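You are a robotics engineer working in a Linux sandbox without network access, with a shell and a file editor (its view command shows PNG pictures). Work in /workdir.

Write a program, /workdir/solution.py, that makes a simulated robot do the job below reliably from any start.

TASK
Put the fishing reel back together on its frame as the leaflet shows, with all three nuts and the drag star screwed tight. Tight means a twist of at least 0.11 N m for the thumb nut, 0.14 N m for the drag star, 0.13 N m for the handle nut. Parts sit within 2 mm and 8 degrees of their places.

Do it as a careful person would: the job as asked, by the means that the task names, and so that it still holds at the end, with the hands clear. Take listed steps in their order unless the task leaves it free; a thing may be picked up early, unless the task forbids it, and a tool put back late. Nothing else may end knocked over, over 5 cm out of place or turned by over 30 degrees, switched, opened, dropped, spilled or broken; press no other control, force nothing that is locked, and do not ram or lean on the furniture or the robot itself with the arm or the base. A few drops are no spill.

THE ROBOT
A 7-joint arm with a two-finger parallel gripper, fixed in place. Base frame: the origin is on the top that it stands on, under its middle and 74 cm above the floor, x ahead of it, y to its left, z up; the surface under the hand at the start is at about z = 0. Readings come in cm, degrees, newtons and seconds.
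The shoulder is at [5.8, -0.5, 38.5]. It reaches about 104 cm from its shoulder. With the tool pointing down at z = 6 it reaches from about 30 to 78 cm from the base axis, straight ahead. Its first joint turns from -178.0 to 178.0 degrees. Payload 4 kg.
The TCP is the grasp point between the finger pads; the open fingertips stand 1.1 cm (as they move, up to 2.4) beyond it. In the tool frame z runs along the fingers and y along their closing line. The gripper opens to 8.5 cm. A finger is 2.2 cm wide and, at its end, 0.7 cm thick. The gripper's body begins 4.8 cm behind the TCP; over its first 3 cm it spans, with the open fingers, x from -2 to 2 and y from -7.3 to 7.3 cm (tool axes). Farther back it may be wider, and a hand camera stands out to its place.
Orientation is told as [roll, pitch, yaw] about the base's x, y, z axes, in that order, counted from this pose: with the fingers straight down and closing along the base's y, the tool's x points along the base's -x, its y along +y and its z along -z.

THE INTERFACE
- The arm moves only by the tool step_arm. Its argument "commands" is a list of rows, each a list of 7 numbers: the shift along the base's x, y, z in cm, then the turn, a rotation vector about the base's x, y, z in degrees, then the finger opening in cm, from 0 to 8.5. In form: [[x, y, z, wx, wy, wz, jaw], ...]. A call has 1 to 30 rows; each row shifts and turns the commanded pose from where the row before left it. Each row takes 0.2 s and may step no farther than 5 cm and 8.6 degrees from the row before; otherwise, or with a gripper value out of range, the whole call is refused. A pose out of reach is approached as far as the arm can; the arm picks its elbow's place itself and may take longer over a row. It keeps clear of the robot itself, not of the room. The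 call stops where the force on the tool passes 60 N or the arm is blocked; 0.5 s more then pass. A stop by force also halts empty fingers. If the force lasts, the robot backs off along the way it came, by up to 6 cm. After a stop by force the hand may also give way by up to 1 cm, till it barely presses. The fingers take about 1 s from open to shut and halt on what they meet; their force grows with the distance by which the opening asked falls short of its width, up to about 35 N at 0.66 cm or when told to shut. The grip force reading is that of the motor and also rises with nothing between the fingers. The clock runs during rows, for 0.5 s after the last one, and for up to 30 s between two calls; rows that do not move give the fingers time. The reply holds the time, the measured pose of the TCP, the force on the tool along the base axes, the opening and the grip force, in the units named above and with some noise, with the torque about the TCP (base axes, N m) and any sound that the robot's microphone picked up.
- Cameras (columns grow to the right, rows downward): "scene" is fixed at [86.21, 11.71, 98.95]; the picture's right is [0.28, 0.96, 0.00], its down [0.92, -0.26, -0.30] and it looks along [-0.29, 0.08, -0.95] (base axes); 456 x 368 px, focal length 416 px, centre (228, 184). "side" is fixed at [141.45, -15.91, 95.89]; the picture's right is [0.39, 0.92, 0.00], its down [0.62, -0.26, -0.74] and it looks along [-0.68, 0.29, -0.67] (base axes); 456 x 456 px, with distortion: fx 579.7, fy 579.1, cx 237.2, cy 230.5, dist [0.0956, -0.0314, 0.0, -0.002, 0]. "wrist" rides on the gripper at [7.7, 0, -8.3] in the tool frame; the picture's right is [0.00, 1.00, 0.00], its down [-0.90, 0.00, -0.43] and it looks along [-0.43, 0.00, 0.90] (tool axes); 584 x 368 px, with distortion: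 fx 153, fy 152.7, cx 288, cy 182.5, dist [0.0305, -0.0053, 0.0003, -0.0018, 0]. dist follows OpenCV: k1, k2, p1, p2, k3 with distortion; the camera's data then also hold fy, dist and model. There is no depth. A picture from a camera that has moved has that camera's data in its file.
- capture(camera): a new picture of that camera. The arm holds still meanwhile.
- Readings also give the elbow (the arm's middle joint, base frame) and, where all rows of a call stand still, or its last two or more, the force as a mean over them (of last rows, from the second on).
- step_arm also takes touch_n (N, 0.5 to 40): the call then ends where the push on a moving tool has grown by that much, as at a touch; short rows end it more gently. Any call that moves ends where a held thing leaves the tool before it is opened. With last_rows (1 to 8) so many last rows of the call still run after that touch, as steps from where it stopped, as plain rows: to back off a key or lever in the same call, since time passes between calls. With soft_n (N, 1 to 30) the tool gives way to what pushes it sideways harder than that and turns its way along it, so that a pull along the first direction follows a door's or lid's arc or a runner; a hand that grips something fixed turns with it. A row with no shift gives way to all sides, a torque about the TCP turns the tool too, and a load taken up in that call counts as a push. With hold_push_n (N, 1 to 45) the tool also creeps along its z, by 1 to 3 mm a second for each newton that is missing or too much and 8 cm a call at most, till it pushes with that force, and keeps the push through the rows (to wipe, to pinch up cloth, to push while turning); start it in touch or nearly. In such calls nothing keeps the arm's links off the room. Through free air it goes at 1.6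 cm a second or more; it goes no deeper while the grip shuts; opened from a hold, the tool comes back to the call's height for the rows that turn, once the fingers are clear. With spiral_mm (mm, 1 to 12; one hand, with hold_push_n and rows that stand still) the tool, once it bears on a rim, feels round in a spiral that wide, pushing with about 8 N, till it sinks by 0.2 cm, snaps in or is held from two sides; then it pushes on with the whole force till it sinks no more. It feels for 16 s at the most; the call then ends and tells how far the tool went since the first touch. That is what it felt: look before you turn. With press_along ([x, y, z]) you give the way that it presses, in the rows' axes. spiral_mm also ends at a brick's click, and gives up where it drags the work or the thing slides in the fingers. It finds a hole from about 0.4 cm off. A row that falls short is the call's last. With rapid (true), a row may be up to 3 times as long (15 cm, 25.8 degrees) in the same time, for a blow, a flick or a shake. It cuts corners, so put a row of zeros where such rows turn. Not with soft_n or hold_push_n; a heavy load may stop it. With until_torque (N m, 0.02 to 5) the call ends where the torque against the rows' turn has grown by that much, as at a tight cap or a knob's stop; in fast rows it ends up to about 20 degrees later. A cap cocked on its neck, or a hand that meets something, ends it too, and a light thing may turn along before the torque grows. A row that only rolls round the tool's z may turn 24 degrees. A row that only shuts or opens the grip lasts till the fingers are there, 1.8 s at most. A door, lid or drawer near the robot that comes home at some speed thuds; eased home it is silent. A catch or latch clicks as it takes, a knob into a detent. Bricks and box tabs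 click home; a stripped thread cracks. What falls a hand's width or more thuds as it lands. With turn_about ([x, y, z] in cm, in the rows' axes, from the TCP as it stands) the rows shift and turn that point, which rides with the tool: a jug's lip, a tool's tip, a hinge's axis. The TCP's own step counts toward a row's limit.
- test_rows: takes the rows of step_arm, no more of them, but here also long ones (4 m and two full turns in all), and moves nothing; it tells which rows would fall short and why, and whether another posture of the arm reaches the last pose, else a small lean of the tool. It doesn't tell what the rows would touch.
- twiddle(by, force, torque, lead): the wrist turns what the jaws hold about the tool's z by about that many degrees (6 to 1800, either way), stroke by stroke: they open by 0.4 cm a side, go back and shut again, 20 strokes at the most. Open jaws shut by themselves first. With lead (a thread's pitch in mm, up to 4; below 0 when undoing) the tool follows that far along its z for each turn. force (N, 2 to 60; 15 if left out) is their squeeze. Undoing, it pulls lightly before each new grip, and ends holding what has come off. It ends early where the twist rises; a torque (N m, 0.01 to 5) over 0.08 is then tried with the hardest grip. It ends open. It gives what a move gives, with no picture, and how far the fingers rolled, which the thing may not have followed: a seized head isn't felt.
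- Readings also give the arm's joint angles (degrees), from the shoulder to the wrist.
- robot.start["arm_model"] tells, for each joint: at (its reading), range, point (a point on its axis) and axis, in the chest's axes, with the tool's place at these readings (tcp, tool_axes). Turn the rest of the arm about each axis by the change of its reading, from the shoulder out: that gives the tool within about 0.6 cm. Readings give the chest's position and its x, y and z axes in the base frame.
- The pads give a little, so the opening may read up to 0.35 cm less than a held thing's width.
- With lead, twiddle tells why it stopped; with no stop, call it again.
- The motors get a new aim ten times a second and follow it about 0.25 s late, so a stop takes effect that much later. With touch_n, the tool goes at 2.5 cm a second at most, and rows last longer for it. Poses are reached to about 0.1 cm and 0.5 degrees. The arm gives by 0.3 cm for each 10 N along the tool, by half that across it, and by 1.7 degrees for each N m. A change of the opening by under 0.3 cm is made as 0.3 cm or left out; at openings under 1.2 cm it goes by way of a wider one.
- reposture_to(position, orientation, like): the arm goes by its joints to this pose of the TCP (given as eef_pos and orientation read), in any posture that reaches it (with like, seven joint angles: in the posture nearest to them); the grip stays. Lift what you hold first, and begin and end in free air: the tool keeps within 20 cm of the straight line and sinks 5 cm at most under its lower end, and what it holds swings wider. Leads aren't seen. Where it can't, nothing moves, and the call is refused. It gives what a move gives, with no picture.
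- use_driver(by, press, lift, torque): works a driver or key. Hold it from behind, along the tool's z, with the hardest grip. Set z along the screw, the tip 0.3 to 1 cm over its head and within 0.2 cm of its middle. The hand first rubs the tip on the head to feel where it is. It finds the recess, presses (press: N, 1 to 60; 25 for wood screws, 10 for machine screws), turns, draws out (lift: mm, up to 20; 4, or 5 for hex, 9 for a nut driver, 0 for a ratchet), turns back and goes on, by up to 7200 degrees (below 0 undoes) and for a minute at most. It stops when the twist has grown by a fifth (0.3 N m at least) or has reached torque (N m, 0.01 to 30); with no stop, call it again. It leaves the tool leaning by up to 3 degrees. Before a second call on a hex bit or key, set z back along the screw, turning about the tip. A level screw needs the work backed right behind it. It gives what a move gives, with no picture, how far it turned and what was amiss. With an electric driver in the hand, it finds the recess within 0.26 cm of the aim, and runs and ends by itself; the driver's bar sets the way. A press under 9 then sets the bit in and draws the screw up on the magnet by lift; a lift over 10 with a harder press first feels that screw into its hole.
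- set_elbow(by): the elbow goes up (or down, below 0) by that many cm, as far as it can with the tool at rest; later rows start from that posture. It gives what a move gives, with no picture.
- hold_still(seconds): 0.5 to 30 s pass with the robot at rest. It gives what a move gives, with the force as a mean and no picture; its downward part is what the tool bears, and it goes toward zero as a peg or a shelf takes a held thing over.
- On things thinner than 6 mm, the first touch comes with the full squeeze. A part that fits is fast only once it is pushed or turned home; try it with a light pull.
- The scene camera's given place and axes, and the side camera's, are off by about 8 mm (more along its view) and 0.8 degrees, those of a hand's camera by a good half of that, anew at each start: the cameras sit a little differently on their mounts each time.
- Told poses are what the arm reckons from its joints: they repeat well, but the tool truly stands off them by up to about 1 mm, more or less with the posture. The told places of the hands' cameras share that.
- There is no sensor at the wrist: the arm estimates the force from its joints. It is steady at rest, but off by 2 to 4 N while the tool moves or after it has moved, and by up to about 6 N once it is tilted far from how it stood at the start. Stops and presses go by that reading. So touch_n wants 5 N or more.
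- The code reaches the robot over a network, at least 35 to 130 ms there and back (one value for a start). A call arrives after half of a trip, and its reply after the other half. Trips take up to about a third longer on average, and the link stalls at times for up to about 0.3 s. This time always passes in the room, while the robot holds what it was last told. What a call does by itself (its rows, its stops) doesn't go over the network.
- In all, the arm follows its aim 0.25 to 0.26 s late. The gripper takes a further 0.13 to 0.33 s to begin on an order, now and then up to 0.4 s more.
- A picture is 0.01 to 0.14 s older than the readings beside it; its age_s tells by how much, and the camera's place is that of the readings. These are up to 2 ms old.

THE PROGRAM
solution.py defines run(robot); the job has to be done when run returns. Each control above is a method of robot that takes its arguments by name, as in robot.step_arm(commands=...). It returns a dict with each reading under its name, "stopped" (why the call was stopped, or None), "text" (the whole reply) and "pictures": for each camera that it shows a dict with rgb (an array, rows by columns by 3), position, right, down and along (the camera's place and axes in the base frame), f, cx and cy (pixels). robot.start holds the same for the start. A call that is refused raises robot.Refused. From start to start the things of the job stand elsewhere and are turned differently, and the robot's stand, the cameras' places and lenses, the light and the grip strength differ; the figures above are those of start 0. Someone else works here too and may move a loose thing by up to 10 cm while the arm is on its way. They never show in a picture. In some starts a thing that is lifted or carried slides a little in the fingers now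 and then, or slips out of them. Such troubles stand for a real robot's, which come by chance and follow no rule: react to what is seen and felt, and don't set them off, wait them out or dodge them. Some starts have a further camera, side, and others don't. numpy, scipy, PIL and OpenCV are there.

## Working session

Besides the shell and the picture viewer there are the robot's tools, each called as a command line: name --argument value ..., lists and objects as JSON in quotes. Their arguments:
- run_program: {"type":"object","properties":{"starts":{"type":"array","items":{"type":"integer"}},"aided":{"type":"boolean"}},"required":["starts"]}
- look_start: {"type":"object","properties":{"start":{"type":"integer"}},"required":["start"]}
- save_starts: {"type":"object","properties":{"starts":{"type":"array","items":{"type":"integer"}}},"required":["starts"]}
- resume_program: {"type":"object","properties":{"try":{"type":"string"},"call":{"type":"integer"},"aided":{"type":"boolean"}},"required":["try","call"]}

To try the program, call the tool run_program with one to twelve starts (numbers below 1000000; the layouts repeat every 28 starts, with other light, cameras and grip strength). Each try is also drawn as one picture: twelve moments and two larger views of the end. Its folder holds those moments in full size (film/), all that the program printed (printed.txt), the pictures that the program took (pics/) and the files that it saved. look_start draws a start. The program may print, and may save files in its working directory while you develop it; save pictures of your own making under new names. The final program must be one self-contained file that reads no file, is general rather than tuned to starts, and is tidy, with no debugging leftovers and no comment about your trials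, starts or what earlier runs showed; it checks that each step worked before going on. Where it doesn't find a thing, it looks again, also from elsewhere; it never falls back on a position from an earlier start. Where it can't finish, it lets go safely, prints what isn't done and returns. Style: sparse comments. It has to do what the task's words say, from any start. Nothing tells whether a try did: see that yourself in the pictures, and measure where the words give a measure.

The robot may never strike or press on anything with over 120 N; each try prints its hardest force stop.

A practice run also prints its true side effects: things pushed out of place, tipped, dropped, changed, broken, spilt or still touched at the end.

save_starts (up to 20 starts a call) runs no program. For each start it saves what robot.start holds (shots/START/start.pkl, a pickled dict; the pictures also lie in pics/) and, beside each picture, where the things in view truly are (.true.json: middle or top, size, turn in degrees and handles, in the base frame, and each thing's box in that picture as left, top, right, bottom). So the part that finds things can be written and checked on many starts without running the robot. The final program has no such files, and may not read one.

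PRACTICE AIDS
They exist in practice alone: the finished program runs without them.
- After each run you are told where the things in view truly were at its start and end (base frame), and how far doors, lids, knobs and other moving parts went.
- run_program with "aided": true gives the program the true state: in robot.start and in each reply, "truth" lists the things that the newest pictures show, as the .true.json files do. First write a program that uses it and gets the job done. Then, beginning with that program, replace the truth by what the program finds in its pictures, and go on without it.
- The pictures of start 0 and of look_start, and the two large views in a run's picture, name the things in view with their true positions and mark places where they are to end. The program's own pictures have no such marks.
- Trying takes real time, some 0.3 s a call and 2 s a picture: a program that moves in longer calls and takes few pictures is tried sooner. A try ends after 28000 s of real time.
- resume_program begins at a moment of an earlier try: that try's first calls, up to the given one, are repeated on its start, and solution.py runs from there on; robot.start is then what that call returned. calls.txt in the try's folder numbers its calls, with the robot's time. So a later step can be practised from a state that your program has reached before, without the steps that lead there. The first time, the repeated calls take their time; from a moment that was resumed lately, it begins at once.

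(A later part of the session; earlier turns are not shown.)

```bash
cd /workdir; cat src/h_job.py
```

```text
# ---------------------------------------------------------------- the job

STEEPEST = 30       # a part taken with the hand tilted more than this is set down and taken anew
HOVER = 1.2
PLAY = .45
SHIFTS = (0, 0, 0), (.12, 0, .7), (-.06, .1, -.7), (-.06, -.1, 0)


@dataclass
class Grasp:
    """The tool's pose in the part's axes, and whether the part may go to its seat so."""
    hold: np.ndarray
    width: float
    opening: float
    direct: bool


def back(tool, by):
    return tool @ pose((0, 0, -by))


def astride(nut, side):
    """The pose of the tool in which it turns a nut on its thread."""
    height = .55 * (nut.kind.face - .6) + fingertip(nut.kind.grips[0].width)
    return pose(nut.pose[:3, 3] + UP * height, pointing(side))


def crowding(room):
    return 6 * max(0, 1 - room) ** 2


def holds(thing, grip):
    """The grip's poses of the tool that suit the way in which the thing lies, each with its cost."""
    tip, footing = fingertip(grip.width), thing.footing
    tips = corners([(-1.1, -grip.width / 2, tip), (1.1, grip.width / 2, tip)])
    for hold, tilt, cost in grip.holds():
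        tool = thing.pose @ hold
        sunk = max(0, footing - .05 - apply(tool, tips)[:, 2].min())
        if slant(tool) < 61 and abs(tool[2, 1]) < .35 and sunk < .75:
            cost += max(tilt, slant(tool)) / 10 + 3 * sunk + 10 * abs(tool[2, 1])
            yield shifted(hold, thing.pose[2, :3] * sunk), cost


def stances(kind, hold):
    """The poses over the origin in which the hand can let go of what it holds so, with their costs, the best first:
    upright, or so nearly that it rights itself, else on its side."""
    boxes, options = hand_boxes(2.), []
    for axes in [np.eye(3)] + [pointing(0, tilt) @ hold[:3, :3].T for tilt in TILTS]:
        rest = kind.grounded(axes)
        tool, lean = rest @ hold, lean_of(rest)
        clear = lowest(boxes[2:], tool) > .3 and lowest(boxes[:2], tool) > -.45
        if clear and slant(tool) < 61 and abs(tool[2, 1]) < .1:
            lying = 4 + min(abs(lean - other) for other in (0, *kind.leans) if other < 110) / 20
            lying += 6 * (lean > 172 - kind.topples)
            options.append((2 * lean / kind.topples if lean < kind.topples / 2 else lying, rest))
    return sorted(options, key=lambda option: option[0])


class Job(Bench):
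    def grasps(self, thing):
        """The ways to take hold of a thing, the best first."""
        kind, options, bearing = thing.kind, [], self.arm.bearing(thing.middle)
        for grip in kind.grips:
            for hold, cost in holds(thing, grip):
                tool, direct = thing.pose @ hold, grip is kind.grips[0] and slant(hold) < STEEPEST + 1
                cost += abs(wrap(heading(tool[:3, 0]) - bearing)) / 180
                cost += 5 * (not direct) + 4 * (grip is not kind.grips[0]) + 4 * (slant(hold) > 61)
                cost += 3 * sum(turn_between(tool, miss) < 25 for miss in thing.misses)
                options += [(cost + extra, Grasp(hold, grip.width, grip.width + 2 * gap, direct and not thing.askew))
                            for gap, extra in ((.55, 0), (.3, 1))]
        others, good = self.obstacles(thing), []
        nearby = others[np.linalg.norm(others - thing.middle, axis=1) < 40]
        for cost, grasp in sorted(options, key=lambda option: option[0]):
            if len(good) > 11 and cost > sorted(good)[11][0] or good and cost > min(good)[0] + 3:
                break
            path = [back(thing.pose @ grasp.hold, by) for by in (0, 1.5, 3, 4.5)]
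            if all(self.arm.free(tool, .12, opening=grasp.opening, obstacles=nearby) for tool in path[::3]):
                room = min(self.arm.clearance(tool, grasp.opening, obstacles=nearby) for tool in path)
                rests = stances(kind, grasp.hold)
                alone = box_gap(hand_boxes(grasp.width)[:2], path[0], nearby) > .05
                around = self.arm.clearance(path[0], grasp.opening, obstacles=thing.cloud) > .05
                if room > .12 and rests and alone and around:
                    good.append((cost + crowding(room) + rests[0][0], len(good), grasp))
        return [grasp for *_, grasp in sorted(good)]

    def placing(self, thing, hold, goals, lift, margin):
        """The best of these poses of the thing for the hand that brings it down from that much higher."""
        others, opening, options = self.obstacles(thing), thing.kind.grips[0].width + .8, []
        for goal in goals:
            path = [raised(goal, by) @ hold for by in np.linspace(.3, lift, 4)]
            if all(self.arm.free(tool, margin, opening=opening, obstacles=others) for tool in path):
                room = min(self.arm.clearance(tool, opening, obstacles=others) for tool in path)
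                elbow, roll = self.arm.solve(path[0])[[3, 6]]
                strain = abs(roll - self.arm.joints[6]) / 900 + (abs(roll) > 165) + max(0, elbow - 120) / 10
                along = abs(goal[:3, 2] @ rz(self.arm.bearing(goal[:3, 3]))[:, 0])      # best laid across the arm
                options.append((crowding(room) + strain + along, goal))
        return min(options, key=lambda option: option[0])[1] if options else None

    def seating(self, thing, seat, hold, margin):
        """The pose in which the thing comes to rest on its seat, turned so as to suit the hand."""
        yaws = range(0, 360, seat.kind.symmetry if seat.kind.symmetry > 90 else 15)
        goals = [self.frame @ flat(*seat.place[:2], yaw, seat.rest) for yaw in yaws]
        return self.placing(thing, hold, goals, seat.entry + HOVER - seat.rest, margin)

    def sighting(self, thing, held, moves=None):
        """The pose in the tool's axes at which a picture shows the thing in the hand."""
        view = self.picture()
        tag('hand', thing.kind.name, self.arm.tool @ held)
        where = fit([view], thing.kind, self.arm.tool @ held, moves, (1.5, 1.2, 1) + (BLUR,) * 4)
        return inverse(self.arm.tool) @ where

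    def close_on(self, thing, grasp):
        """Comes in from behind the grasp and grips the thing."""
        tool = thing.pose @ grasp.hold
        self.arm.settle(back(tool, 4))
        if not self.arm.approach(tool) or abs(self.arm.grip(0) - grasp.width) > .45:
            self.arm.grip(grasp.opening)
            self.arm.move(back(self.arm.aim, 4), 1.)
            raise Trouble(f'the grip missed the {thing.kind.name}')
        held = inverse(self.arm.tool) @ thing.pose
        seen = self.sighting(thing, held)
        log('gripped', thing.kind.name, self.arm.width, displacement(thing.kind, held, seen))
        pushed = displacement(thing.kind, held, seen) > .3
        slack = max(0, thing.cloud[:, 2].max() - lowest(hand_boxes(self.arm.width)[:2], self.arm.tool))
        self.arm.load = Load(seen if pushed else held, seen, bounds(thing.kind.cloud), self.arm.width, slack)
        thing.pose, thing.askew, thing.misses, thing.duds = None, False, (), ()

    def pushes(self, thing, loose):
        """The shifts along the ground that take a thing into the open past what is fixed, each with its cost."""
        outline, others = hull(thing.cloud[:, :2]), KDTree(self.obstacles(thing)[:, :2])
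        walls = [hull(piece[:, :2]).astype('f4') for piece in self.pieces(thing, *loose)
                 if piece[:, 2].max() > thing.footing + .3 and piece[:, 2].min() < thing.cloud[:, 2].max()]

        def overlap(shift):
            return sum(cv2.intersectConvexConvex((outline + shift).astype('f4'), wall)[0] for wall in walls)

        for way in circle(1):
            for length in itertools.takewhile(lambda by: overlap(way * by) < overlap(0) + .1, range(1, 15)):
                remote = max(0, abs(self.arm.reach(thing.middle[:2] + way * length) - 50) - 20)
                cramped = max(0, 4 - others.query(outline + way * length)[0].min())
                if length % 2 == 0:
                    yield np.r_[way * length, 0], length / 3 + 2 * cramped + remote

    def shove(self, thing):
        """Pushes a thing that cannot be gripped where it lies into the open with the shut fingers."""
        loose = [other for other in self.known(thing) if other.kind.grips and not other.fitted]
        fixed, everything, boxes = self.obstacles(thing, *loose), self.obstacles(), hand_boxes(0)
        options = [(cost + abs(tilt) / 20 + (turn % 180 == 0), shift, pointing(heading(shift) + turn, tilt))
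                   for shift, cost in self.pushes(thing, loose)
                   for turn in range(0, 360, 90) for tilt in (0, -24, 24, -45, 45)]
        for _, shift, axes in sorted(options, key=lambda option: option[0]):
            tool, way = pose(thing.middle - axes[:, 2] * (fingertip(0) - .6), axes), shift / np.linalg.norm(shift)
            tool = raised(tool, thing.footing + .15 - lowest(boxes[:2], tool))
            starts = (shifted(tool, -way * by) for by in np.arange(0, 20, .25))
            start = next(start for start in starts if box_gap(boxes, start, thing.cloud) > .3)
            end = shifted(start, shift + .3 * way)
            path = [(back(start, by), everything) for by in (0, 1.5, 3, 4.5)]
            path += [(spot, fixed) for spot in np.linspace(start, end, 9)]
            if all(self.arm.free(spot, .12, opening=0, obstacles=points) for spot, points in path):
                break
        else:
            return
        log('SHOVE', thing.kind.name, thing.middle, thing.footing, shift, slant(start))
        self.arm.grip(0)
        self.travel(back(start, 4.5))
        self.arm.settle(back(start, 4))
        self.arm.approach(start)
        self.arm.approach(shifted(self.arm.aim, (end - start)[:3, 3]))
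        self.arm.move(back(shifted(self.arm.aim, -.4 * way), 4), 1.)
        for other in [thing] + loose:
            if segment_gap(other.cloud, thing.middle - way, thing.middle + shift) < thing.kind.radius + 1:
                other.doubt = FALLEN
        self.lose(thing, thing.middle + shift)

    def take(self, thing, seat):
        """Picks the thing up, and tells whether it can go to its seat as it is held."""
        above = self.locate(thing)
        if thing.kind is STAR and thing.pose[:3, 2] @ thing.facing < 0:       # it looks the same from both sides
            thing.pose = thing.pose @ STAR_OVERTURNED
        grasps = self.grasps(thing)
        if not grasps or len(thing.misses) == 2:
            thing.misses += (thing.pose,)
            self.shove(thing)
            raise Trouble(f'there is no way to take hold of the {thing.kind.name}')
        grasp = next((g for g in grasps if g.direct and self.seating(thing, seat, g.hold, -.05) is not None), None)
        direct, grasp = grasp is not None, grasp or grasps[0]
        log('grasp', thing.kind.name, 'direct', direct, 'tilt', slant(grasp.hold), slant(thing.pose @ grasp.hold), 'opening', grasp.opening, 'of', len(grasps), 'r', self.arm.reach(thing.middle))
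        thing.misses += (thing.pose @ grasp.hold,)
        self.arm.grip(grasp.opening)
        self.travel(back(thing.pose @ grasp.hold, 4.5))
        expected, view = thing.pose, self.picture()
        tag('pre', thing.kind.name, thing.pose)
        if not self.confirm(thing, [view, above]) or apart(thing.pose, expected) > .3:
            raise Trouble(f'the {thing.kind.name} has moved')
        self.close_on(thing, grasp)
        self.arm.move(raised(self.arm.aim, 1.2), .6)
        return direct

    def release(self, thing, where, opening):
        self.arm.load, thing.pose, thing.facing = None, where, where[:3, 2]
        self.arm.grip(opening)
        self.arm.move(raised(self.arm.aim, 1.), 1.)

    def above(self, goal):
        """How far the thing in the hand is above this pose."""
        return (self.arm.tool @ self.arm.load.held)[2, 3] - goal[2, 3]

    def lower(self, goal):
        self.arm.touch(raised(self.arm.aim, -self.above(goal) - .4), .4)

    def arrives(self, goal):
        """Travels to a pose if there is a way, and tells whether there was."""
        try:
            self.travel(goal)
        except Slip:
            raise
        except Trouble:
            return False
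        return True

    def set_down(self, thing):
        """Stands the thing, or else lays it, on a free spot of the table that the hand reaches well."""
        hold, here, others = inverse(self.arm.load.held), self.arm.tool[:3, 3], self.obstacles()
        spots = [spot for spot in self.spots if -50 < self.arm.bearing(spot) < 70
                 and np.linalg.norm((others - spot)[:, :2], axis=1).min() > thing.kind.radius + 4]
        spots.sort(key=lambda spot: np.linalg.norm(spot - here) + 3 * max(0, abs(self.arm.reach(spot) - 48) - 8))
        for (_, rest), spot in itertools.product(stances(thing.kind, hold)[:4], spots[:40:2]):
            goal = self.placing(thing, hold, [flat(*spot[:2], yaw) @ rest for yaw in range(0, 360, 15)],
                                2 + self.arm.load.slack, .05)
            if goal is not None and self.arrives(raised(goal, 2 + self.arm.load.slack) @ hold):
                log('STAGE', thing.kind.name, spot, goal[2, 2])
                self.lower(goal)
                if lean_of(goal) < thing.kind.topples:
                    goal = flat(*spot[:2], heading(goal[:3, 0])) @ thing.kind.resting(0)
                thing.doubt = TIPPED
                return self.release(thing, goal, self.arm.width + 1.1)
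        raise Impasse(f'there is no free spot on the table for the {thing.kind.name}')

    def sag(self, thing):
        """How far the thing has slid down in the fingers since it was taken."""
        load, tool = self.arm.load, self.arm.tool
        moves = [(*UP, 0, 0, 0), (*tool[:3, 1], 0, 0, 0)] + TURN * bool(thing.kind.symmetry)
        seen = self.sighting(thing, load.seen, moves)
        log('slide', thing.kind.name, displacement(thing.kind, seen, load.seen), tool[2, :3] @ (seen - load.seen)[:3, 3], self.arm.width - load.width)
        return tool[2, :3] @ (load.seen - seen)[:3, 3]

    def ease(self, goal):
        """Works the cover's bearing onto the end of the spool's shaft."""
        for _ in range(3):
            self.arm.wiggle()
            log('eased', self.above(goal))
            if self.above(goal) < 0:
                break

    def push_home(self, thing, goal):
        """Lowers the thing to its place, feeling for the hole where it catches, and lets go of it there."""
        start, play = self.arm.aim @ self.arm.load.held, PLAY + max(0, -thing.kind.grips[0].place[2])
        for shift in SHIFTS[:1] if thing.kind is PLATE else SHIFTS:       # a miss tilts the plate in the grip
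            hover = start @ flat(*shift) @ inverse(self.arm.load.held)
            self.arm.settle(hover)
            self.lower(goal)
            log('foot', thing.kind.name, self.above(goal))
            if self.above(goal) > play:
                self.arm.feel_round(4)
                self.lower(goal)
                log('SPIRAL', thing.kind.name, self.above(goal), apart(self.arm.tool, hover))
            if self.above(goal) <= play and apart(self.arm.tool, hover) < .55:
                if thing.kind is COVER:
                    self.ease(goal)
                return self.release(thing, goal, self.arm.width + .85)
            self.arm.move(raised(self.arm.aim, hover[2, 3] - self.arm.aim[2, 3]), 1.)
        raise Trouble(f'the {thing.kind.name} did not go on')

    def insert(self, thing, seat):
        """Brings the thing in the hand to where it rests on its seat."""
        load = self.arm.load
        goal = self.seating(thing, seat, inverse(load.held), -.3)
        if goal is None:
            raise Trouble(f'the hand cannot bring the {thing.kind.name} to its seat')
        hover = raised(goal, seat.entry + HOVER - seat.rest) @ inverse(load.held)
        try:
            self.travel(hover)
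            sag = self.sag(thing)
            if (sag > .25 or abs(self.arm.width - load.width) > .15) and thing.retaken < 2:
                thing.retaken += 1
                raise Trouble(f'the {thing.kind.name} slid in the fingers')
            if sag > .15:
                load.held = shifted(load.held, self.arm.tool[2, :3] * -sag)
            self.push_home(thing, goal)
        except Slip:
            if apart(self.arm.tool, hover) > 4 or not self.catch(thing, seat, goal, load):
                raise
        thing.fitted = True
        if thing.kind is STAR and thing.last_seen is not None:
            self.check_way_up(thing, seat)
        if thing.kind is HANDLE:
            self.true_up(thing, goal, load)

    def check_way_up(self, star, seat):
        """Takes the star off again if it has slid past its thread, as it does when it is upside down."""
        options = [star], [Thing(STAR, raised(star.pose, seat.place[2] - seat.rest))]
        if likeliest(self.inspect(star.pose[:3, 3]), self.reel(star), options) is options[1]:
            star.pose, width = options[1][0].pose, STAR.grips[0].width
            self.embrace(star)
            star.pose = star.pose @ STAR_OVERTURNED
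            self.close_on(star, Grasp(inverse(star.pose) @ self.arm.aim, width, width + 1, False))
            star.fitted = False
            self.arm.move(raised(self.arm.aim, seat.entry + HOVER - seat.place[2]), .6)

    def gauge(self, handle):
        """Measures the fitted handle's pose, and tells how far it is turned from the line of the studs."""
        views = self.inspect(handle.pose[:3, 3])
        guesses = [fit(views[:1], HANDLE, handle.pose @ flat(0, 0, turn), TURN) for turn in range(-90, 90, 15)]
        guess = ranked(views, [view.clear for view in views], HANDLE, guesses)[0]
        seen = fit(views, HANDLE, guess, SLIDES + RISE + TURN)
        handle.pose = raised(seen, handle.pose[2, 3] - seen[2, 3])
        log('HANDLE', (inverse(self.frame) @ seen)[:3, 3] - (*SHAFT, 13.9), wrap(heading(handle.pose[:3, 0]) - heading(self.frame[:3, 0]), 180), len(views))
        return wrap(heading(handle.pose[:3, 0]) - heading(self.frame[:3, 0]), 180)

    def true_up(self, handle, goal, load):
        """Shifts the handle within its play on the shaft to the middle of its place, before its nut holds it."""
        tool = raised(goal, .1) @ inverse(load.held)
        for _ in range(2):
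            if abs(self.gauge(handle)) > 15 or apart(handle.pose, goal) < .08:
                return
            self.travel(back(tool, 4.5))
            self.arm.settle(back(tool, 4))
            if self.arm.approach(tool) and abs(self.arm.grip(0) - load.width) < .3:
                tool = shifted(tool, np.clip((goal - handle.pose)[:3, 3], -.2, .2))
                self.arm.settle(tool)
            self.release(handle, goal, load.width + .85)

    def catch(self, thing, seat, goal, load):
        """Tells whether a part that fell over its seat went onto it, and pushes it home if it hangs on the way."""
        grasp = Grasp(inverse(load.held), load.width, load.width + 1.1, True)
        self.arm.grip(grasp.opening)
        options = [[Thing(thing.kind, raised(goal, by))] for by in np.arange(0, seat.entry - seat.rest + .3, .5)]
        found = likeliest(self.inspect(goal[:3, 3]), self.reel(), [[]] + options)
        thing.pose = found[0].pose if found else None
        if found and distance(thing.pose, goal) > .1:
            self.travel(back(thing.pose @ grasp.hold, 4.5))
            self.close_on(thing, grasp)
            self.push_home(thing, goal)
        return bool(found)

    def straddle(self, thing, tools):
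        """Comes down with open fingers round a part on the reel, in the pose that the arm reaches best."""
        opening, others = thing.kind.grips[0].width + 1, self.obstacles()
        tools = [tool for tool in tools if (joints := self.arm.solve(tool)) is not None and abs(joints[6]) < 160]
        if not tools:
            raise Trouble(f'the hand cannot reach the {thing.kind.name}')
        tool = min(tools, key=lambda tool: turn_between(tool, self.arm.tool)
                   + 360 * (self.arm.clearance(tool, opening, obstacles=others) < .1))
        self.arm.grip(opening)
        self.arm.move(raised(self.arm.aim, 3))
        self.travel(raised(tool, 4.5))
        self.arm.settle(raised(tool, 2.5))
        if not self.arm.approach(tool):
            raise Trouble(f'the fingers did not go round the {thing.kind.name}')

    def embrace(self, nut):
        self.straddle(nut, [astride(nut, heading(nut.pose[:3, 0]) + side) for side in nut.kind.grips[0].sides])

    def screw(self, nut, seat, by, torque):
        """Turns the nut between the fingers, and tells the twist at which they stopped."""
        self.arm.settle(astride(nut, heading(self.arm.tool[:3, 0])))
        turned, twist = self.arm.twiddle(by, torque, seat.lead if by > 0 else -seat.lead)
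        if self.arm.width < nut.kind.grips[0].width - .6:
            raise Trouble(f'the fingers lost the {nut.kind.name}')
        nut.pose[2, 3] = max(seat.place[2], nut.pose[2, 3] - turned * seat.lead / 3600)
        log('twiddled', seat.kind.name, nut.pose[2, 3], turned, twist)
        return twist

    def tighten(self, nut, seat):
        """Screws a nut down till the twist rises near its seat, then nips it up well beyond what is asked."""
        self.embrace(nut)
        for _ in range(8):
            twist = self.screw(nut, seat, 720, 1.6 * seat.tight)
            if twist > 1.1 * seat.tight and nut.pose[2, 3] < .3 * seat.rest + .7 * seat.place[2]:
                for _ in range(3):
                    self.screw(nut, seat, 40, 2.5 * seat.tight)
                return self.arm.move(raised(self.arm.aim, 4), 1.)
        raise Impasse(f'the {nut.kind.name} did not screw tight')

    def complete(self, thing, seat):
        """Fits one part, starting over when a step fails."""
        reason = f'the {thing.kind.name} could not be held so as to fit it'
        for _ in range(12):
            try:
                if self.arm.load:
                    self.set_down(thing)
                if not thing.fitted and self.take(thing, seat):
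                    self.insert(thing, seat)
                if thing.fitted:
                    return self.tighten(thing, seat) if seat.tight else None
            except Slip as slip:
                log('SLIP', thing.kind.name, *slip.args)
                print(f'The {thing.kind.name} slipped out of the fingers; looking for it.')
                self.lose(thing, *slip.args)
                thing.doubt = FALLEN
            except (Trouble, self.robot.Refused) as trouble:
                log('TROUBLE', trouble)
                print(f'Trying again, as {trouble}.')
                thing.doubt, reason = FALLEN if len(thing.misses) > 1 else max(thing.doubt, TIPPED), trouble
                if len(thing.misses) == 4 and thing.pose is not None:
                    thing.duds += (thing.pose,)
                    self.lose(thing, thing.middle)
        raise Impasse(reason)

    def crank(self, handle, by):
        """Turns the fitted handle by one of its knobs."""
        self.straddle(handle, [handle.pose @ pose(knob.place + UP * fingertip(knob.width), pointing(side))
                               for knob in HANDLE.grips[1:] for side in (0, 180)])
        hold, steps = inverse(handle.pose) @ self.arm.aim, 1 + int(abs(by) / 8)
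        if abs(self.arm.grip(0) - HANDLE.grips[1].width) < .3:
            for _ in range(steps):
                handle.pose = handle.pose @ flat(0, 0, by / steps)
                self.arm.touch(handle.pose @ hold, .4)
        self.arm.grip(HANDLE.grips[1].width + 1)

    def align(self, handle, nut, seat):
        """Where its nut has dragged the handle round, slackens the nut, turns the handle back and tightens anew."""
        for tries_left in range(6, -1, -1):
            if abs(self.gauge(handle)) < 6:
                return
            if not tries_left:
                raise Impasse('the handle does not lie along the frame')
            with suppress(Trouble):
                self.embrace(nut)
                self.screw(nut, seat, -240, 4 * seat.tight)
                self.crank(handle, -self.gauge(handle))
            self.complete(nut, seat)

    def withdraw(self, thing):
        """Sets down what the hand may still hold and takes the hand clear."""
        for _ in range(3):
            with suppress(Trouble, Impasse, self.robot.Refused):
                if self.arm.load:
                    self.set_down(thing)
        self.arm.load = None
        with suppress(Trouble, self.robot.Refused):
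            self.arm.grip(self.arm.width + 1)
            self.arm.move(raised(self.arm.aim, np.clip(30 - self.arm.aim[2, 3], 0, 10)), 2.)


def run(robot):
    job, thing, done = Job(robot), None, 0
    try:
        job.prepare()
        for thing, seat in zip(job.things, SEATS):
            job.complete(thing, seat)
            done += 1
            log('DONE', seat.kind.name)
        job.align(job.things[done - 2], thing, seat)
        print('The reel is assembled, with its nuts and the drag star tight.')
    except Exception as reason:
        log(_tb.format_exc())
        print(f'Stopped: {reason}. Not done: {", ".join(seat.kind.name for seat in SEATS[done:]) or "the handle"}.')
    job.withdraw(thing)
```

```bash
cd /workdir; cat src/e_fit.py src/f_search.py
```

```text
# ---------------------------------------------------------------- fitting shapes to pictures

FINE = 4
BLUR = .85
CONTRAST = (np.eye(3) - .55 / 3).astype('f4')      # shadows change lightness, so colour counts for more
SLIDES = [(1, 0, 0, 0, 0, 0), (0, 1, 0, 0, 0, 0)]
RISE = [(0, 0, 1, 0, 0, 0)]
TIPS = [(0, 0, 0, 1, 0, 0), (0, 0, 0, 0, 1, 0)]
TURN = [(0, 0, 0, 0, 0, 1)]


def coverage(view, kind, where, window, blur=BLUR):
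    """For each pixel of the window, the share of the ground and of each colour's level and steep faces."""
    low, size = window
    pixels = ((view.project(apply(where, kind.ends)) - low + .5) * FINE - .5) * 16
    pixels = np.clip(pixels, -2e5, 2e5).round().astype('i4')
    eye, lying, faces = apply(inverse(where), view.place)[2], int(abs(where[2, 2]) < .75), []
    for solid in kind.solids:
        count, label = len(solid.outline), 1 + 2 * kind.colours.index(solid.colour)
        both, pixels = pixels[:2 * count], pixels[2 * count:]
        nearness = -abs(eye - np.clip(eye, solid.bottom, solid.top))
        if not solid.hole:
            faces.append((nearness, 0, label + 1 - lying, cv2.convexHull(both)))
        if nearness:
            faces.append((nearness, 1 + solid.hole, label + lying, both[count:] if eye > solid.top else both[:count]))
    labels = np.zeros(size[::-1] * FINE, 'u1')
    for _, _, label, outline in sorted(faces, key=lambda face: face[:2]):
        cv2.fillConvexPoly(labels, outline, label, shift=4)
    shares = [cv2.resize(cv2.compare(labels, label, cv2.CMP_EQ), tuple(size), interpolation=cv2.INTER_AREA)
              for label in range(len(kind.palette))]
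    return cv2.GaussianBlur(np.dstack(shares).astype('f4') / 255, (0, 0), blur)


def nudged(where, move):
    """The pose shifted, and turned about its own origin."""
    return pose(where[:3, 3] + move[:3], spin(move[3:]) @ where[:3, :3])


def displacement(kind, a, b):
    """How far the points of a thing are apart at most between two of its poses."""
    return np.linalg.norm(apply(a, kind.ends) - apply(b, kind.ends), axis=1).max()


class Patch:
    """The pixels of a view on and round a thing, with the colours that explain them best."""

    def __init__(self, view, kind, where, usable=None, ring=2.5, blur=BLUR):
        self.view, self.kind, self.where, self.blur = view, kind, where, blur
        outline = view.project(apply(where, kind.ends))
        limits = np.array(view.colour.shape[1::-1])
        low = np.clip(np.floor(outline.min(0) - ring - 3), 0, limits - 2).astype(int)
        high = np.clip(np.ceil(outline.max(0) + ring + 3), low + 2, limits).astype(int)
        self.window = low, high - low
        crop = np.s_[low[1]:high[1], low[0]:high[0]]
        shares = coverage(view, kind, where, self.window, blur)
        outside = cv2.distanceTransform((shares[..., 0] > .5).astype('u1'), cv2.DIST_L2, 3)
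        weights = np.clip(ring + 1 - outside, 0, 1) * (view.clear if usable is None else usable)[crop]
        self.chosen = weights > 0
        self.weights, self.shares = weights[self.chosen], shares[self.chosen]
        self.pixels, self.ground = view.colour[crop][self.chosen], view.ground[crop][self.chosen]
        plain = self.pixels - self.shares[:, :1] * (self.ground - 1)
        area = cv2.contourArea(cv2.convexHull(outline.astype('f4')))
        self.seen = (self.weights @ (1 - self.shares[:, 0])) / max((1 - shares[..., 0]).sum(), 1.)
        self.seen *= min(1., cv2.contourArea(cv2.convexHull(np.clip(outline, 0, limits).astype('f4'))) / max(area, 1.))
        self.trust = self.weights
        for _ in range(3):
            weighted = self.shares.T * self.trust
            self.palette = np.linalg.solve(weighted @ self.shares + .5 * np.eye(len(kind.palette)),
                                           weighted @ plain + .5 * kind.palette)
            self.error = (plain - self.shares @ self.palette) @ CONTRAST
            self.trust = self.weights / (1 + (self.error ** 2).sum(1) / .15 ** 2)

    def gain(self):
        """How much better the thing explains the pixels than the bare ground does."""
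        bare, drawn = [np.log1p((error ** 2).sum(1) / .2 ** 2)
                       for error in ((self.pixels - self.ground + 1 - self.palette[0]) @ CONTRAST, self.error)]
        return self.weights @ (bare - drawn)

    def slopes(self, moves):
        """How the pixels change with each move, taken over about a third of a pixel."""
        step = .3 / self.view.scale(self.where[:3, 3])
        sizes = np.array([step if any(move[:3]) else np.degrees(step / self.kind.radius) for move in moves])

        def shares(move):
            return coverage(self.view, self.kind, nudged(self.where, move), self.window, self.blur)[self.chosen]

        change = np.array([(shares(np.multiply(move, size)) - shares(np.multiply(move, -size))) / (2 * size)
                           for move, size in zip(moves, sizes)])
        return (change @ self.palette + change[..., :1] * (self.ground - 1)) @ CONTRAST


def fit(views, kind, where, moves=None, blurs=(BLUR,) * 5, masks=None, stride=.4, **options):
    """Moves the thing's pose till its drawing agrees with the views."""
    moves = moves or SLIDES + TURN * bool(kind.symmetry or abs(where[2, 2]) < .998)
    for blur in blurs:
        normal, pull = 1e-3 * np.eye(len(moves)), np.zeros(len(moves))
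        for view, mask in zip(views, masks or [None] * len(views)):
            patch = Patch(view, kind, where, mask, blur=blur, **options)
            slopes = patch.slopes(moves)
            normal += np.einsum('apc,p,bpc->ab', slopes, patch.trust, slopes)
            pull += np.einsum('apc,p,pc->a', slopes, patch.trust, patch.error)
        move = 1.4 * np.linalg.solve(normal, pull) @ moves
        length = np.linalg.norm(move[:3]) + np.radians(np.linalg.norm(move[3:])) * kind.radius
        where = nudged(where, move * min(1, stride / max(length, 1e-9)))
        if length < .004 and blur == blurs[-1]:
            break
    return where


def misfit(view, kind, where):
    """The mean disagreement of the picture with the thing in its usual colours, from zero to one."""
    patch = Patch(view, kind, where)
    gaps = ((shades(patch.pixels) - shades(patch.shares @ kind.palette)) / (.5, .25, .12)) ** 2
    return 1 - patch.weights @ np.exp(-.5 * gaps.sum(1)) / max(patch.weights.sum(), 1.)


def calibrate(views, frame):
    """The hand camera's mounting error and the frame's pose, from the marks on the frame."""
    mount, sightings = np.zeros(6), []
    guesses = [fit([view], FRAME, frame, blurs=(2.5, 2.5, 2, 1.5, 1.2, 1, 1, 1)) for view in views]
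    place = np.r_[frame[:2, 3], heading(frame[:3, 0])]

    def errors(values):
        return np.concatenate([view.correct(values[:6]).project(apply(flat(*values[6:]), mark)) - pixel
                               for view, mark, pixel in sightings] + [values[:6] * .02])

    for _ in range(2):
        sightings.clear()
        for (view, guess), (kind, mark) in itertools.product(zip(views, guesses), MARKS):
            start = guess @ pose(mark)
            found = fit([view], kind, start, blurs=(1.3,) + (BLUR,) * 5, ring=2)
            if apart(found, start) < .4 and Patch(view, kind, found).seen > .9:
                sightings.append((view, mark, view.project(found[:3, 3])))
        if len(sightings) < 3 * len(views):
            raise Trouble('too few marks of the frame were seen')
        result = least_squares(errors, np.r_[mount, place], loss='cauchy', f_scale=.3)
        mount, place = result.x[:6], result.x[6:]
        guesses = [flat(*place)] * len(views)
    if np.median(abs(errors(result.x))) > .4:
        raise Trouble('the marks of the frame do not agree')
    frame = min((flat(*place[:2], place[2] + half) for half in (0, 180)),
                key=lambda where: sum(misfit(view, FRAME, where) for view in views))
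    return mount, frame


def spot_leaflet(views, frame):
    """The pose of the leaflet: paper within its sheet's outline and none just outside of it."""
    def border(inset):
        across, up = np.linspace(inset - 21, 21 - inset, 15), np.linspace(inset, 30 - inset, 11)
        return np.vstack([sheet_points(across, up[[0, -1], None]), sheet_points(across[[0, -1], None], up)])

    papers = [(likeness(shades(view.colour), PAPER, (.45, .13, .06)) - .3) * view.clear for view in views]
    points = np.vstack([border(.5), sheet_points(np.linspace(-18, 18, 9)[:, None], np.linspace(3, 27, 6)), border(-.7)])
    signs = np.r_[np.ones(len(points) - len(border(0))), -np.ones(len(border(0)))]

    def best(xs, ys, yaws):
        offsets = np.array(list(itertools.product(xs, ys, [0])), float)[:, None]
        scores = [sum(view.sample(paper, apply(frame, points @ rz(yaw).T + offsets)) @ signs
                      for view, paper in zip(views, papers)) for yaw in yaws]
        yaw, offset = np.unravel_index(np.argmax(scores), np.shape(scores))
        return *offsets[offset, 0, :2], yaws[yaw]

    rough = best(np.arange(-24, 25, 2), np.arange(16, 48, 1.5), np.arange(-45, 46, 5))
    return frame @ flat(*best(*[middle + np.arange(-5, 6) * step for middle, step in zip(rough, (.4, .3, 1))]))


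# ---------------------------------------------------------------- finding things

FAIR, POOR = .32, .25
SURE, TIPPED, FALLEN = range(3)     # a thing stands as it was seen, may have tipped over, or may lie anyhow


@dataclass(eq=False)
class Thing:
    kind: Kind
    pose: np.ndarray = None
    fitted: bool = False
    doubt: int = SURE
    askew: bool = False
    retaken: int = 0
    last_seen: np.ndarray = None
    facing: tuple = (0, 0, 1)       # where its top pointed when it was let go
    misses: tuple = ()      # tool poses with which it was not got hold of
    duds: tuple = ()        # poses in which it only seemed to be there

    @property
    def middle(self):
        """The place on the ground under its middle."""
        return apply(self.pose, self.kind.middle(self.pose[2, 2] > .7)) * (1, 1, 0)

    @property
    def footing(self):
        """The height of what it lies on."""
        return max(0, self.cloud[:, 2].min()) if self.askew else 0.

    @property
    def cloud(self):
        return apply(self.pose, self.kind.cloud)

    @property
    def pieces(self):
        return [apply(self.pose, solid.ends) for solid in self.kind.solids if not solid.hole]


def masked(view, pieces, thing=None):
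    """One where neither the hand nor any of these convex pieces is seen, except those behind the thing."""
    mask = np.ones_like(view.clear)
    for piece in pieces:
        view.cover(mask, piece)
    if thing is not None:
        front = np.zeros_like(mask)
        for piece in thing.pieces:
            view.cover(front, piece, 1)
        reach = np.linalg.norm(thing.pose[:2, 3] - view.place[:2])
        for piece in pieces:
            if np.linalg.norm(piece[:, :2] - view.place[:2], axis=1).min() < reach:
                view.cover(front, piece)
        mask = np.maximum(mask, front)
    return view.clear * cv2.erode(mask, np.ones((3, 3), 'u1'))


def worth(view, places):
    """How well the view shows these places: near and from above is best."""
    sight = view.place - places
    distance = np.linalg.norm(sight, axis=-1)
    return (sight[..., 2] / distance) ** 2 * (30 / distance) ** 2


def agreement(kind, shares, pixels, ground=TABLE):
    """For each pixel, how well the usual colours explain it under some shading and gloss."""
    palette = np.tile(kind.palette, (len(pixels), 1, 1))
    palette[:, 0] = np.multiply(ground, .8)
    shiny = np.r_[0, np.repeat([colour in METALS for colour in kind.colours], 2)]
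    steep, shares = np.arange(len(kind.palette)) % 2 == 0, shares[..., None]
    expected = (shares * palette).sum(1)
    doubts = np.hstack([shares * palette * (.3 + .2 * shiny[:, None]), shares * .3 * (shiny * steep)[:, None] * TABLE,
                        (1 - shares[:, :1]) * .1 * np.array(PALE),
                        .25 * np.sqrt(shares) * (palette - expected[:, None])])
    spread = np.einsum('pli,plj->pij', doubts, doubts) + (.02 + .04 * expected.max(1))[:, None, None] ** 2 * np.eye(3)
    gaps = pixels - expected
    return np.exp(-.25 * (gaps * np.linalg.solve(spread, gaps[..., None])[..., 0]).sum(1))


def rating(views, masks, kind, where):
    """From zero to one, how well the thing, with table or wood round it, explains the views."""
    inside, around, seen = np.array([0, 1e-3]), np.array([1e-3, 1e-3]), 0.
    for view, mask in zip(views, masks):
        patch = Patch(view, kind, where, mask, ring=max(2.5, .5 * view.scale(where[:3, 3])))
        agrees = np.maximum(agreement(kind, patch.shares, patch.pixels, patch.ground),
                            .9 * agreement(kind, patch.shares, patch.pixels, np.multiply(WOOD, .8)))
        agrees = np.stack([agrees, np.ones_like(agrees)])
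        inside = inside + agrees @ (patch.weights * (1 - patch.shares[:, 0]))
        around = around + agrees @ (patch.weights * patch.shares[:, 0])
        seen = max(seen, patch.seen)
    return inside[0] / inside[1] * around[0] / around[1] * min(1, seen / .7)


def merged(things, origin):
    """Upright things as one shape in the origin's axes."""
    solids = []
    for thing in things:
        local = inverse(origin) @ thing.pose
        solids += [replace(solid, outline=apply(local, level(solid.outline, 0))[:, :2],
                           bottom=solid.bottom + local[2, 3], top=solid.top + local[2, 3])
                   for solid in thing.kind.solids]
    return Kind('reel', solids, 0.)


def likeliest(views, things, options):
    """The one among the options, each a list of further things, that explains the views best."""
    origin, scores = things[0].pose, np.zeros(len(options))
    shapes = [merged(things + option, origin) for option in options]
    cloud = np.vstack([thing.cloud for option in options for thing in option])
    for view in views:
        low, high = np.clip(bounds(view.project(cloud)) + [[-3], [4]], 0, view.colour.shape[1::-1]).astype(int)
        crop = np.s_[low[1]:high[1], low[0]:high[0]]
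        if view.clear[crop].any():
            chosen = view.clear[crop] > 0
            scores += [agreement(shape, coverage(view, shape, origin, (low, high - low))[chosen],
                                 view.colour[crop][chosen]).sum() for shape in shapes]
    log('likeliest', scores - scores.max())
    return options[scores.argmax()]


def postures(kind, peak, lean):
    """Guesses at the pose of a thing that rests so with its middle at the peak."""
    turns = range(0, 360, 45) if kind.symmetry == 360 or lean % 180 else [0]
    return [peak @ flat(0, 0, turn) @ kind.resting(lean) for turn in turns]


def gain(views, masks, kind, where):
    return sum(Patch(view, kind, where, mask, ring=3).gain() for view, mask in zip(views, masks))


def ranked(views, masks, kind, poses):
    """The poses from the likeliest down; in doubt a thing is taken to be upright."""
    return sorted(poses, key=lambda where: -(1 + .04 * upright(where)) * gain(views, masks, kind, where))


def best_fit(views, masks, kind, guesses):
    rough = [fit(views[:1], kind, guess, None, (2, 1.5, 1.2, 1), masks) for guess in guesses]
    rough = ranked(views[:1], masks, kind, rough)[:len(views)]
    fine = [fit(views, kind, guess, None, (1.2, 1, BLUR, BLUR), masks) for guess in rough]
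    return ranked(views, masks, kind, fine)[0]


def top_view(kind, where, half, step):
    """The number of each colour of the thing as it is seen from above, and zero round it."""
    labels = np.zeros((2 * round(half / step) + 1,) * 2, 'u1')
    for solid in sorted(kind.solids, key=lambda solid: apply(where, solid.ends)[:, 2].max()):
        if not solid.hole:
            outline = 16 * (hull(apply(where, solid.ends)[:, :2]) / step + len(labels) // 2)
            cv2.fillConvexPoly(labels, outline.round().astype('i4'), kind.colours.index(solid.colour) + 1, shift=4)
    return labels


class Search:
    """Looks for things on a square of the table, in the parts of the views that nothing known explains."""
    STEP = .3

    def __init__(self, views, middle, half, pieces):
        self.views, self.masks = views, [masked(view, pieces) for view in views]
        self.places = grid(middle, half, self.STEP, 0.)
        self.shades = [shades(view.colour).astype('f4') for view in views]
        self.worths = [worth(view, self.places).astype('f4') for view in views]
        table = [view.sample(cv2.blur(likeness(shade, TABLE, (.6, .12, .07)), (2, 2)) * view.clear, self.places)
                 for view, shade in zip(views, self.shades)]
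        self.bare = np.max(table, 0)

    def open_spots(self):
        """Places with much bare table round them."""
        room = cv2.distanceTransform((cv2.blur(self.bare, (3, 3)) > .4).astype('u1'), cv2.DIST_L2, 5) * self.STEP
        return list(self.places[::10, ::10][room[::10, ::10] > 7])

    def explain(self, pieces):
        self.masks = [mask * masked(view, pieces) for view, mask in zip(self.views, self.masks)]

    def peaks(self, kind, lean, count=4):
        """Places and turns at which the thing's main colour shows, with bare table round it."""
        rest, yaws = kind.resting(lean), kind.yaws(lean, 15)
        half = np.abs(apply(rest, kind.ends)[:, :2]).max() + 1.8
        plans = [top_view(kind, flat(0, 0, yaw) @ rest, half, self.STEP) for yaw in yaws]
        main = np.bincount(plans[0][plans[0] > 0]).argmax()
        colour, height = kind.colours[main - 1], apply(rest, kind.middle(lean < 45))[2]
        sums = np.zeros((*self.bare.shape, 2), 'f4')
        for view, shade, mask, weight in zip(self.views, self.shades, self.masks, self.worths):
            image = np.dstack([likeness(shade, colour, (.7 if colour in METALS else .45, .2, .11)) * mask, mask])
            sums += view.sample(image, self.places + height * UP) * weight[..., None]
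        coloured = (sums[..., 0] + .1 * sums[..., 1]) / (sums[..., 1] + .05) * (1.2 - self.bare)
        bare = np.maximum(self.bare, .7 * (sums[..., 1] < .05))
        scores = []
        for plan in plans:
            gap = cv2.distanceTransform((plan == 0).astype('u1'), cv2.DIST_L2, 3) * self.STEP
            inner, ring = [cv2.filter2D(image, -1, (zone / zone.sum()).astype('f4'))
                           for image, zone in ((coloured, plan == main), (bare, (gap > .2) & (gap < 1)))]
            scores.append(inner * ring ** 2)
        best, found = np.max(scores, 0), []
        while len(found) < count and best.max() > max(.04, .3 * found[0][0] if found else 0):
            cell = np.unravel_index(best.argmax(), best.shape)
            yaw = yaws[np.argmax([score[cell] for score in scores])]
            found.append((best[cell], flat(*self.places[cell][:2], yaw)))
            cv2.circle(best, tuple(map(int, cell[::-1])), int((kind.radius + .5) / self.STEP), 0, -1)
        return [where for _, where in found]

    def best_views(self, kind, where, count=3):
        cloud = apply(where, kind.cloud)[None]
        values = [worth(view, where[:3, 3]) * view.sample(mask, cloud).mean() ** 2
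                  for view, mask in zip(self.views, self.masks)]
        order = [index for index in np.argsort(values)[::-1][:count] if values[index] > .02]
        return [self.views[index] for index in order], [self.masks[index] for index in order]

    def judge(self, kind, peak, lean):
        views, masks = self.best_views(kind, peak @ kind.resting(lean))
        where = best_fit(views, masks, kind, postures(kind, peak, lean)) if views else peak
        return rating(views, masks, kind, where), where

    def assign(self, kinds, leaning=False):
        """Yields the kinds with their poses, the surest first, each on what the others have left."""
        kinds = list(kinds)
        while kinds:
            sought = [*dict.fromkeys(kinds), *[stack for stack in STACKS if set(STACKS[stack]) <= set(kinds)]]
            options = [(kind, *self.judge(kind, peak, lean))
                       for kind in sought for lean in (0,) + kind.leans * leaning for peak in self.peaks(kind, lean)]
            taken, bar = [], max([FAIR] + [.7 * score for _, score, _ in options])
            for kind, score, where in sorted(options, key=lambda option: -option[1] - .03 * option[0].radius):
                members = STACKS.get(kind, {kind: 0})
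                alone = all(apart(where, thing.pose) > thing.kind.radius + .3 for thing in taken)
                if score > bar and alone and set(members) <= set(kinds):
                    taken.append(Thing(kind, where))
                    for member, z in members.items():
                        kinds.remove(member)
                        yield member, raised(where, z)
            if not taken:
                return
            self.explain([piece for thing in taken for piece in thing.pieces])


def in_sight(views, height):
    """For each view, one where nothing known hides what is at this height."""
    return [view.clear * (view.heights < height + .3) for view in views]


def strays(views, kind, middle, half, supports, count=2):
    """The places on the table or the supports at which the views show the thing's colours, not the ground's."""
    step = max(.4, half / 60)
    places = np.stack([grid(middle, half, step, z) for z in np.arange(.3, 17, step)])
    sums, weights = np.log(.1) * .4, .4
    for view in views:
        alike = np.max([likeness(shades(view.colour), colour, (.6, .25, .13)) for colour in kind.colours], 0)
        image = np.dstack([cv2.blur(alike * view.strangeness(), (3, 3)), view.clear, view.heights]).astype('f4')
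        signs, clear, heights = np.moveaxis([view.sample(image, layer) for layer in places], -1, 0)
        weight = clear * (heights < places[..., 2]) * np.minimum(worth(view, places), 1)
        sums, weights = sums + weight * np.log(signs + .1), weights + weight
    scores, found = gaussian_filter(np.exp(sums / weights) - .1, kind.radius / step / 2, mode='constant'), []
    scores *= np.minimum(KDTree(supports).query(places, distance_upper_bound=9)[0], places[..., 2]) < kind.radius + 1
    while len(found) < count and scores.max() > .04:
        log('stray', kind.name, places.reshape(-1, 3)[scores.argmax()], scores.max())
        found.append(places.reshape(-1, 3)[scores.argmax()])
        scores[np.linalg.norm(places - found[-1], axis=-1) < kind.radius + 1.5] = 0
    return found


def centred(kind, axes, place):
    return pose(place - kind.centre(pose(axes=axes)), axes)


def fallen_pose(views, kind, place, priors):
    """The pose of a thing with its middle near that place, and whether it is askew: at none of the priors and not
    resting on the bare table."""
    masks, anyhow = in_sight(views, place[2]), SLIDES + RISE + TIPS + TURN

    def merit(where):
        return max(0, gain(views, masks, kind, where)) * rating(views, masks, kind, where) * (1 + .05 * where[2, 2])

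    def refined(guesses, moves):
        guesses = ranked(views, masks, kind, guesses)
        for keep, blurs, stride in ((16, (3, 3, 2.5, 2, 1.5), .3 * kind.radius + .2), (5, (1.5, 1.5, 1.2, 1, 1), .6),
                                    (2, (BLUR,) * 6, .4)):
            guesses = sorted((fit(views, kind, guess, moves, blurs, masks, stride, ring=blurs[0] + 2)
                              for guess in guesses[:keep]), key=merit, reverse=True)
        return guesses[0]

    rests = [flat(*place[:2], yaw) @ kind.resting(lean)
             for lean in (0, *(kind.leans or [90])) for yaw in kind.yaws(lean, 30)]
    grounded = refined(priors + rests, SLIDES + TURN)
    perched = refined([centred(kind, rest[:3, :3], place) for rest in rests], SLIDES + RISE + TURN)
    tumbled = [centred(kind, axes, place) for axes in Rotation.random(40 + kind.symmetry, random_state=0).as_matrix()]
    rough = max(refined([grounded, perched], anyhow), refined(tumbled, anyhow), key=merit)
    leaning = refined([centred(kind, rough[:3, :3] @ rz(turn) @ ry(flip), kind.centre(rough))
                       for turn in kind.yaws(0, 45) for flip in (0, 180)], anyhow)
    best = np.argmax([1.12 * merit(grounded), 1.05 * merit(perched), merit(leaning)])
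    log('fallen', kind.name, place, *[(kind.centre(w), round(lean_of(w)), round(merit(w))) for w in (grounded, perched, leaning)], best)
    return (grounded, perched, leaning)[best], best > 0
```

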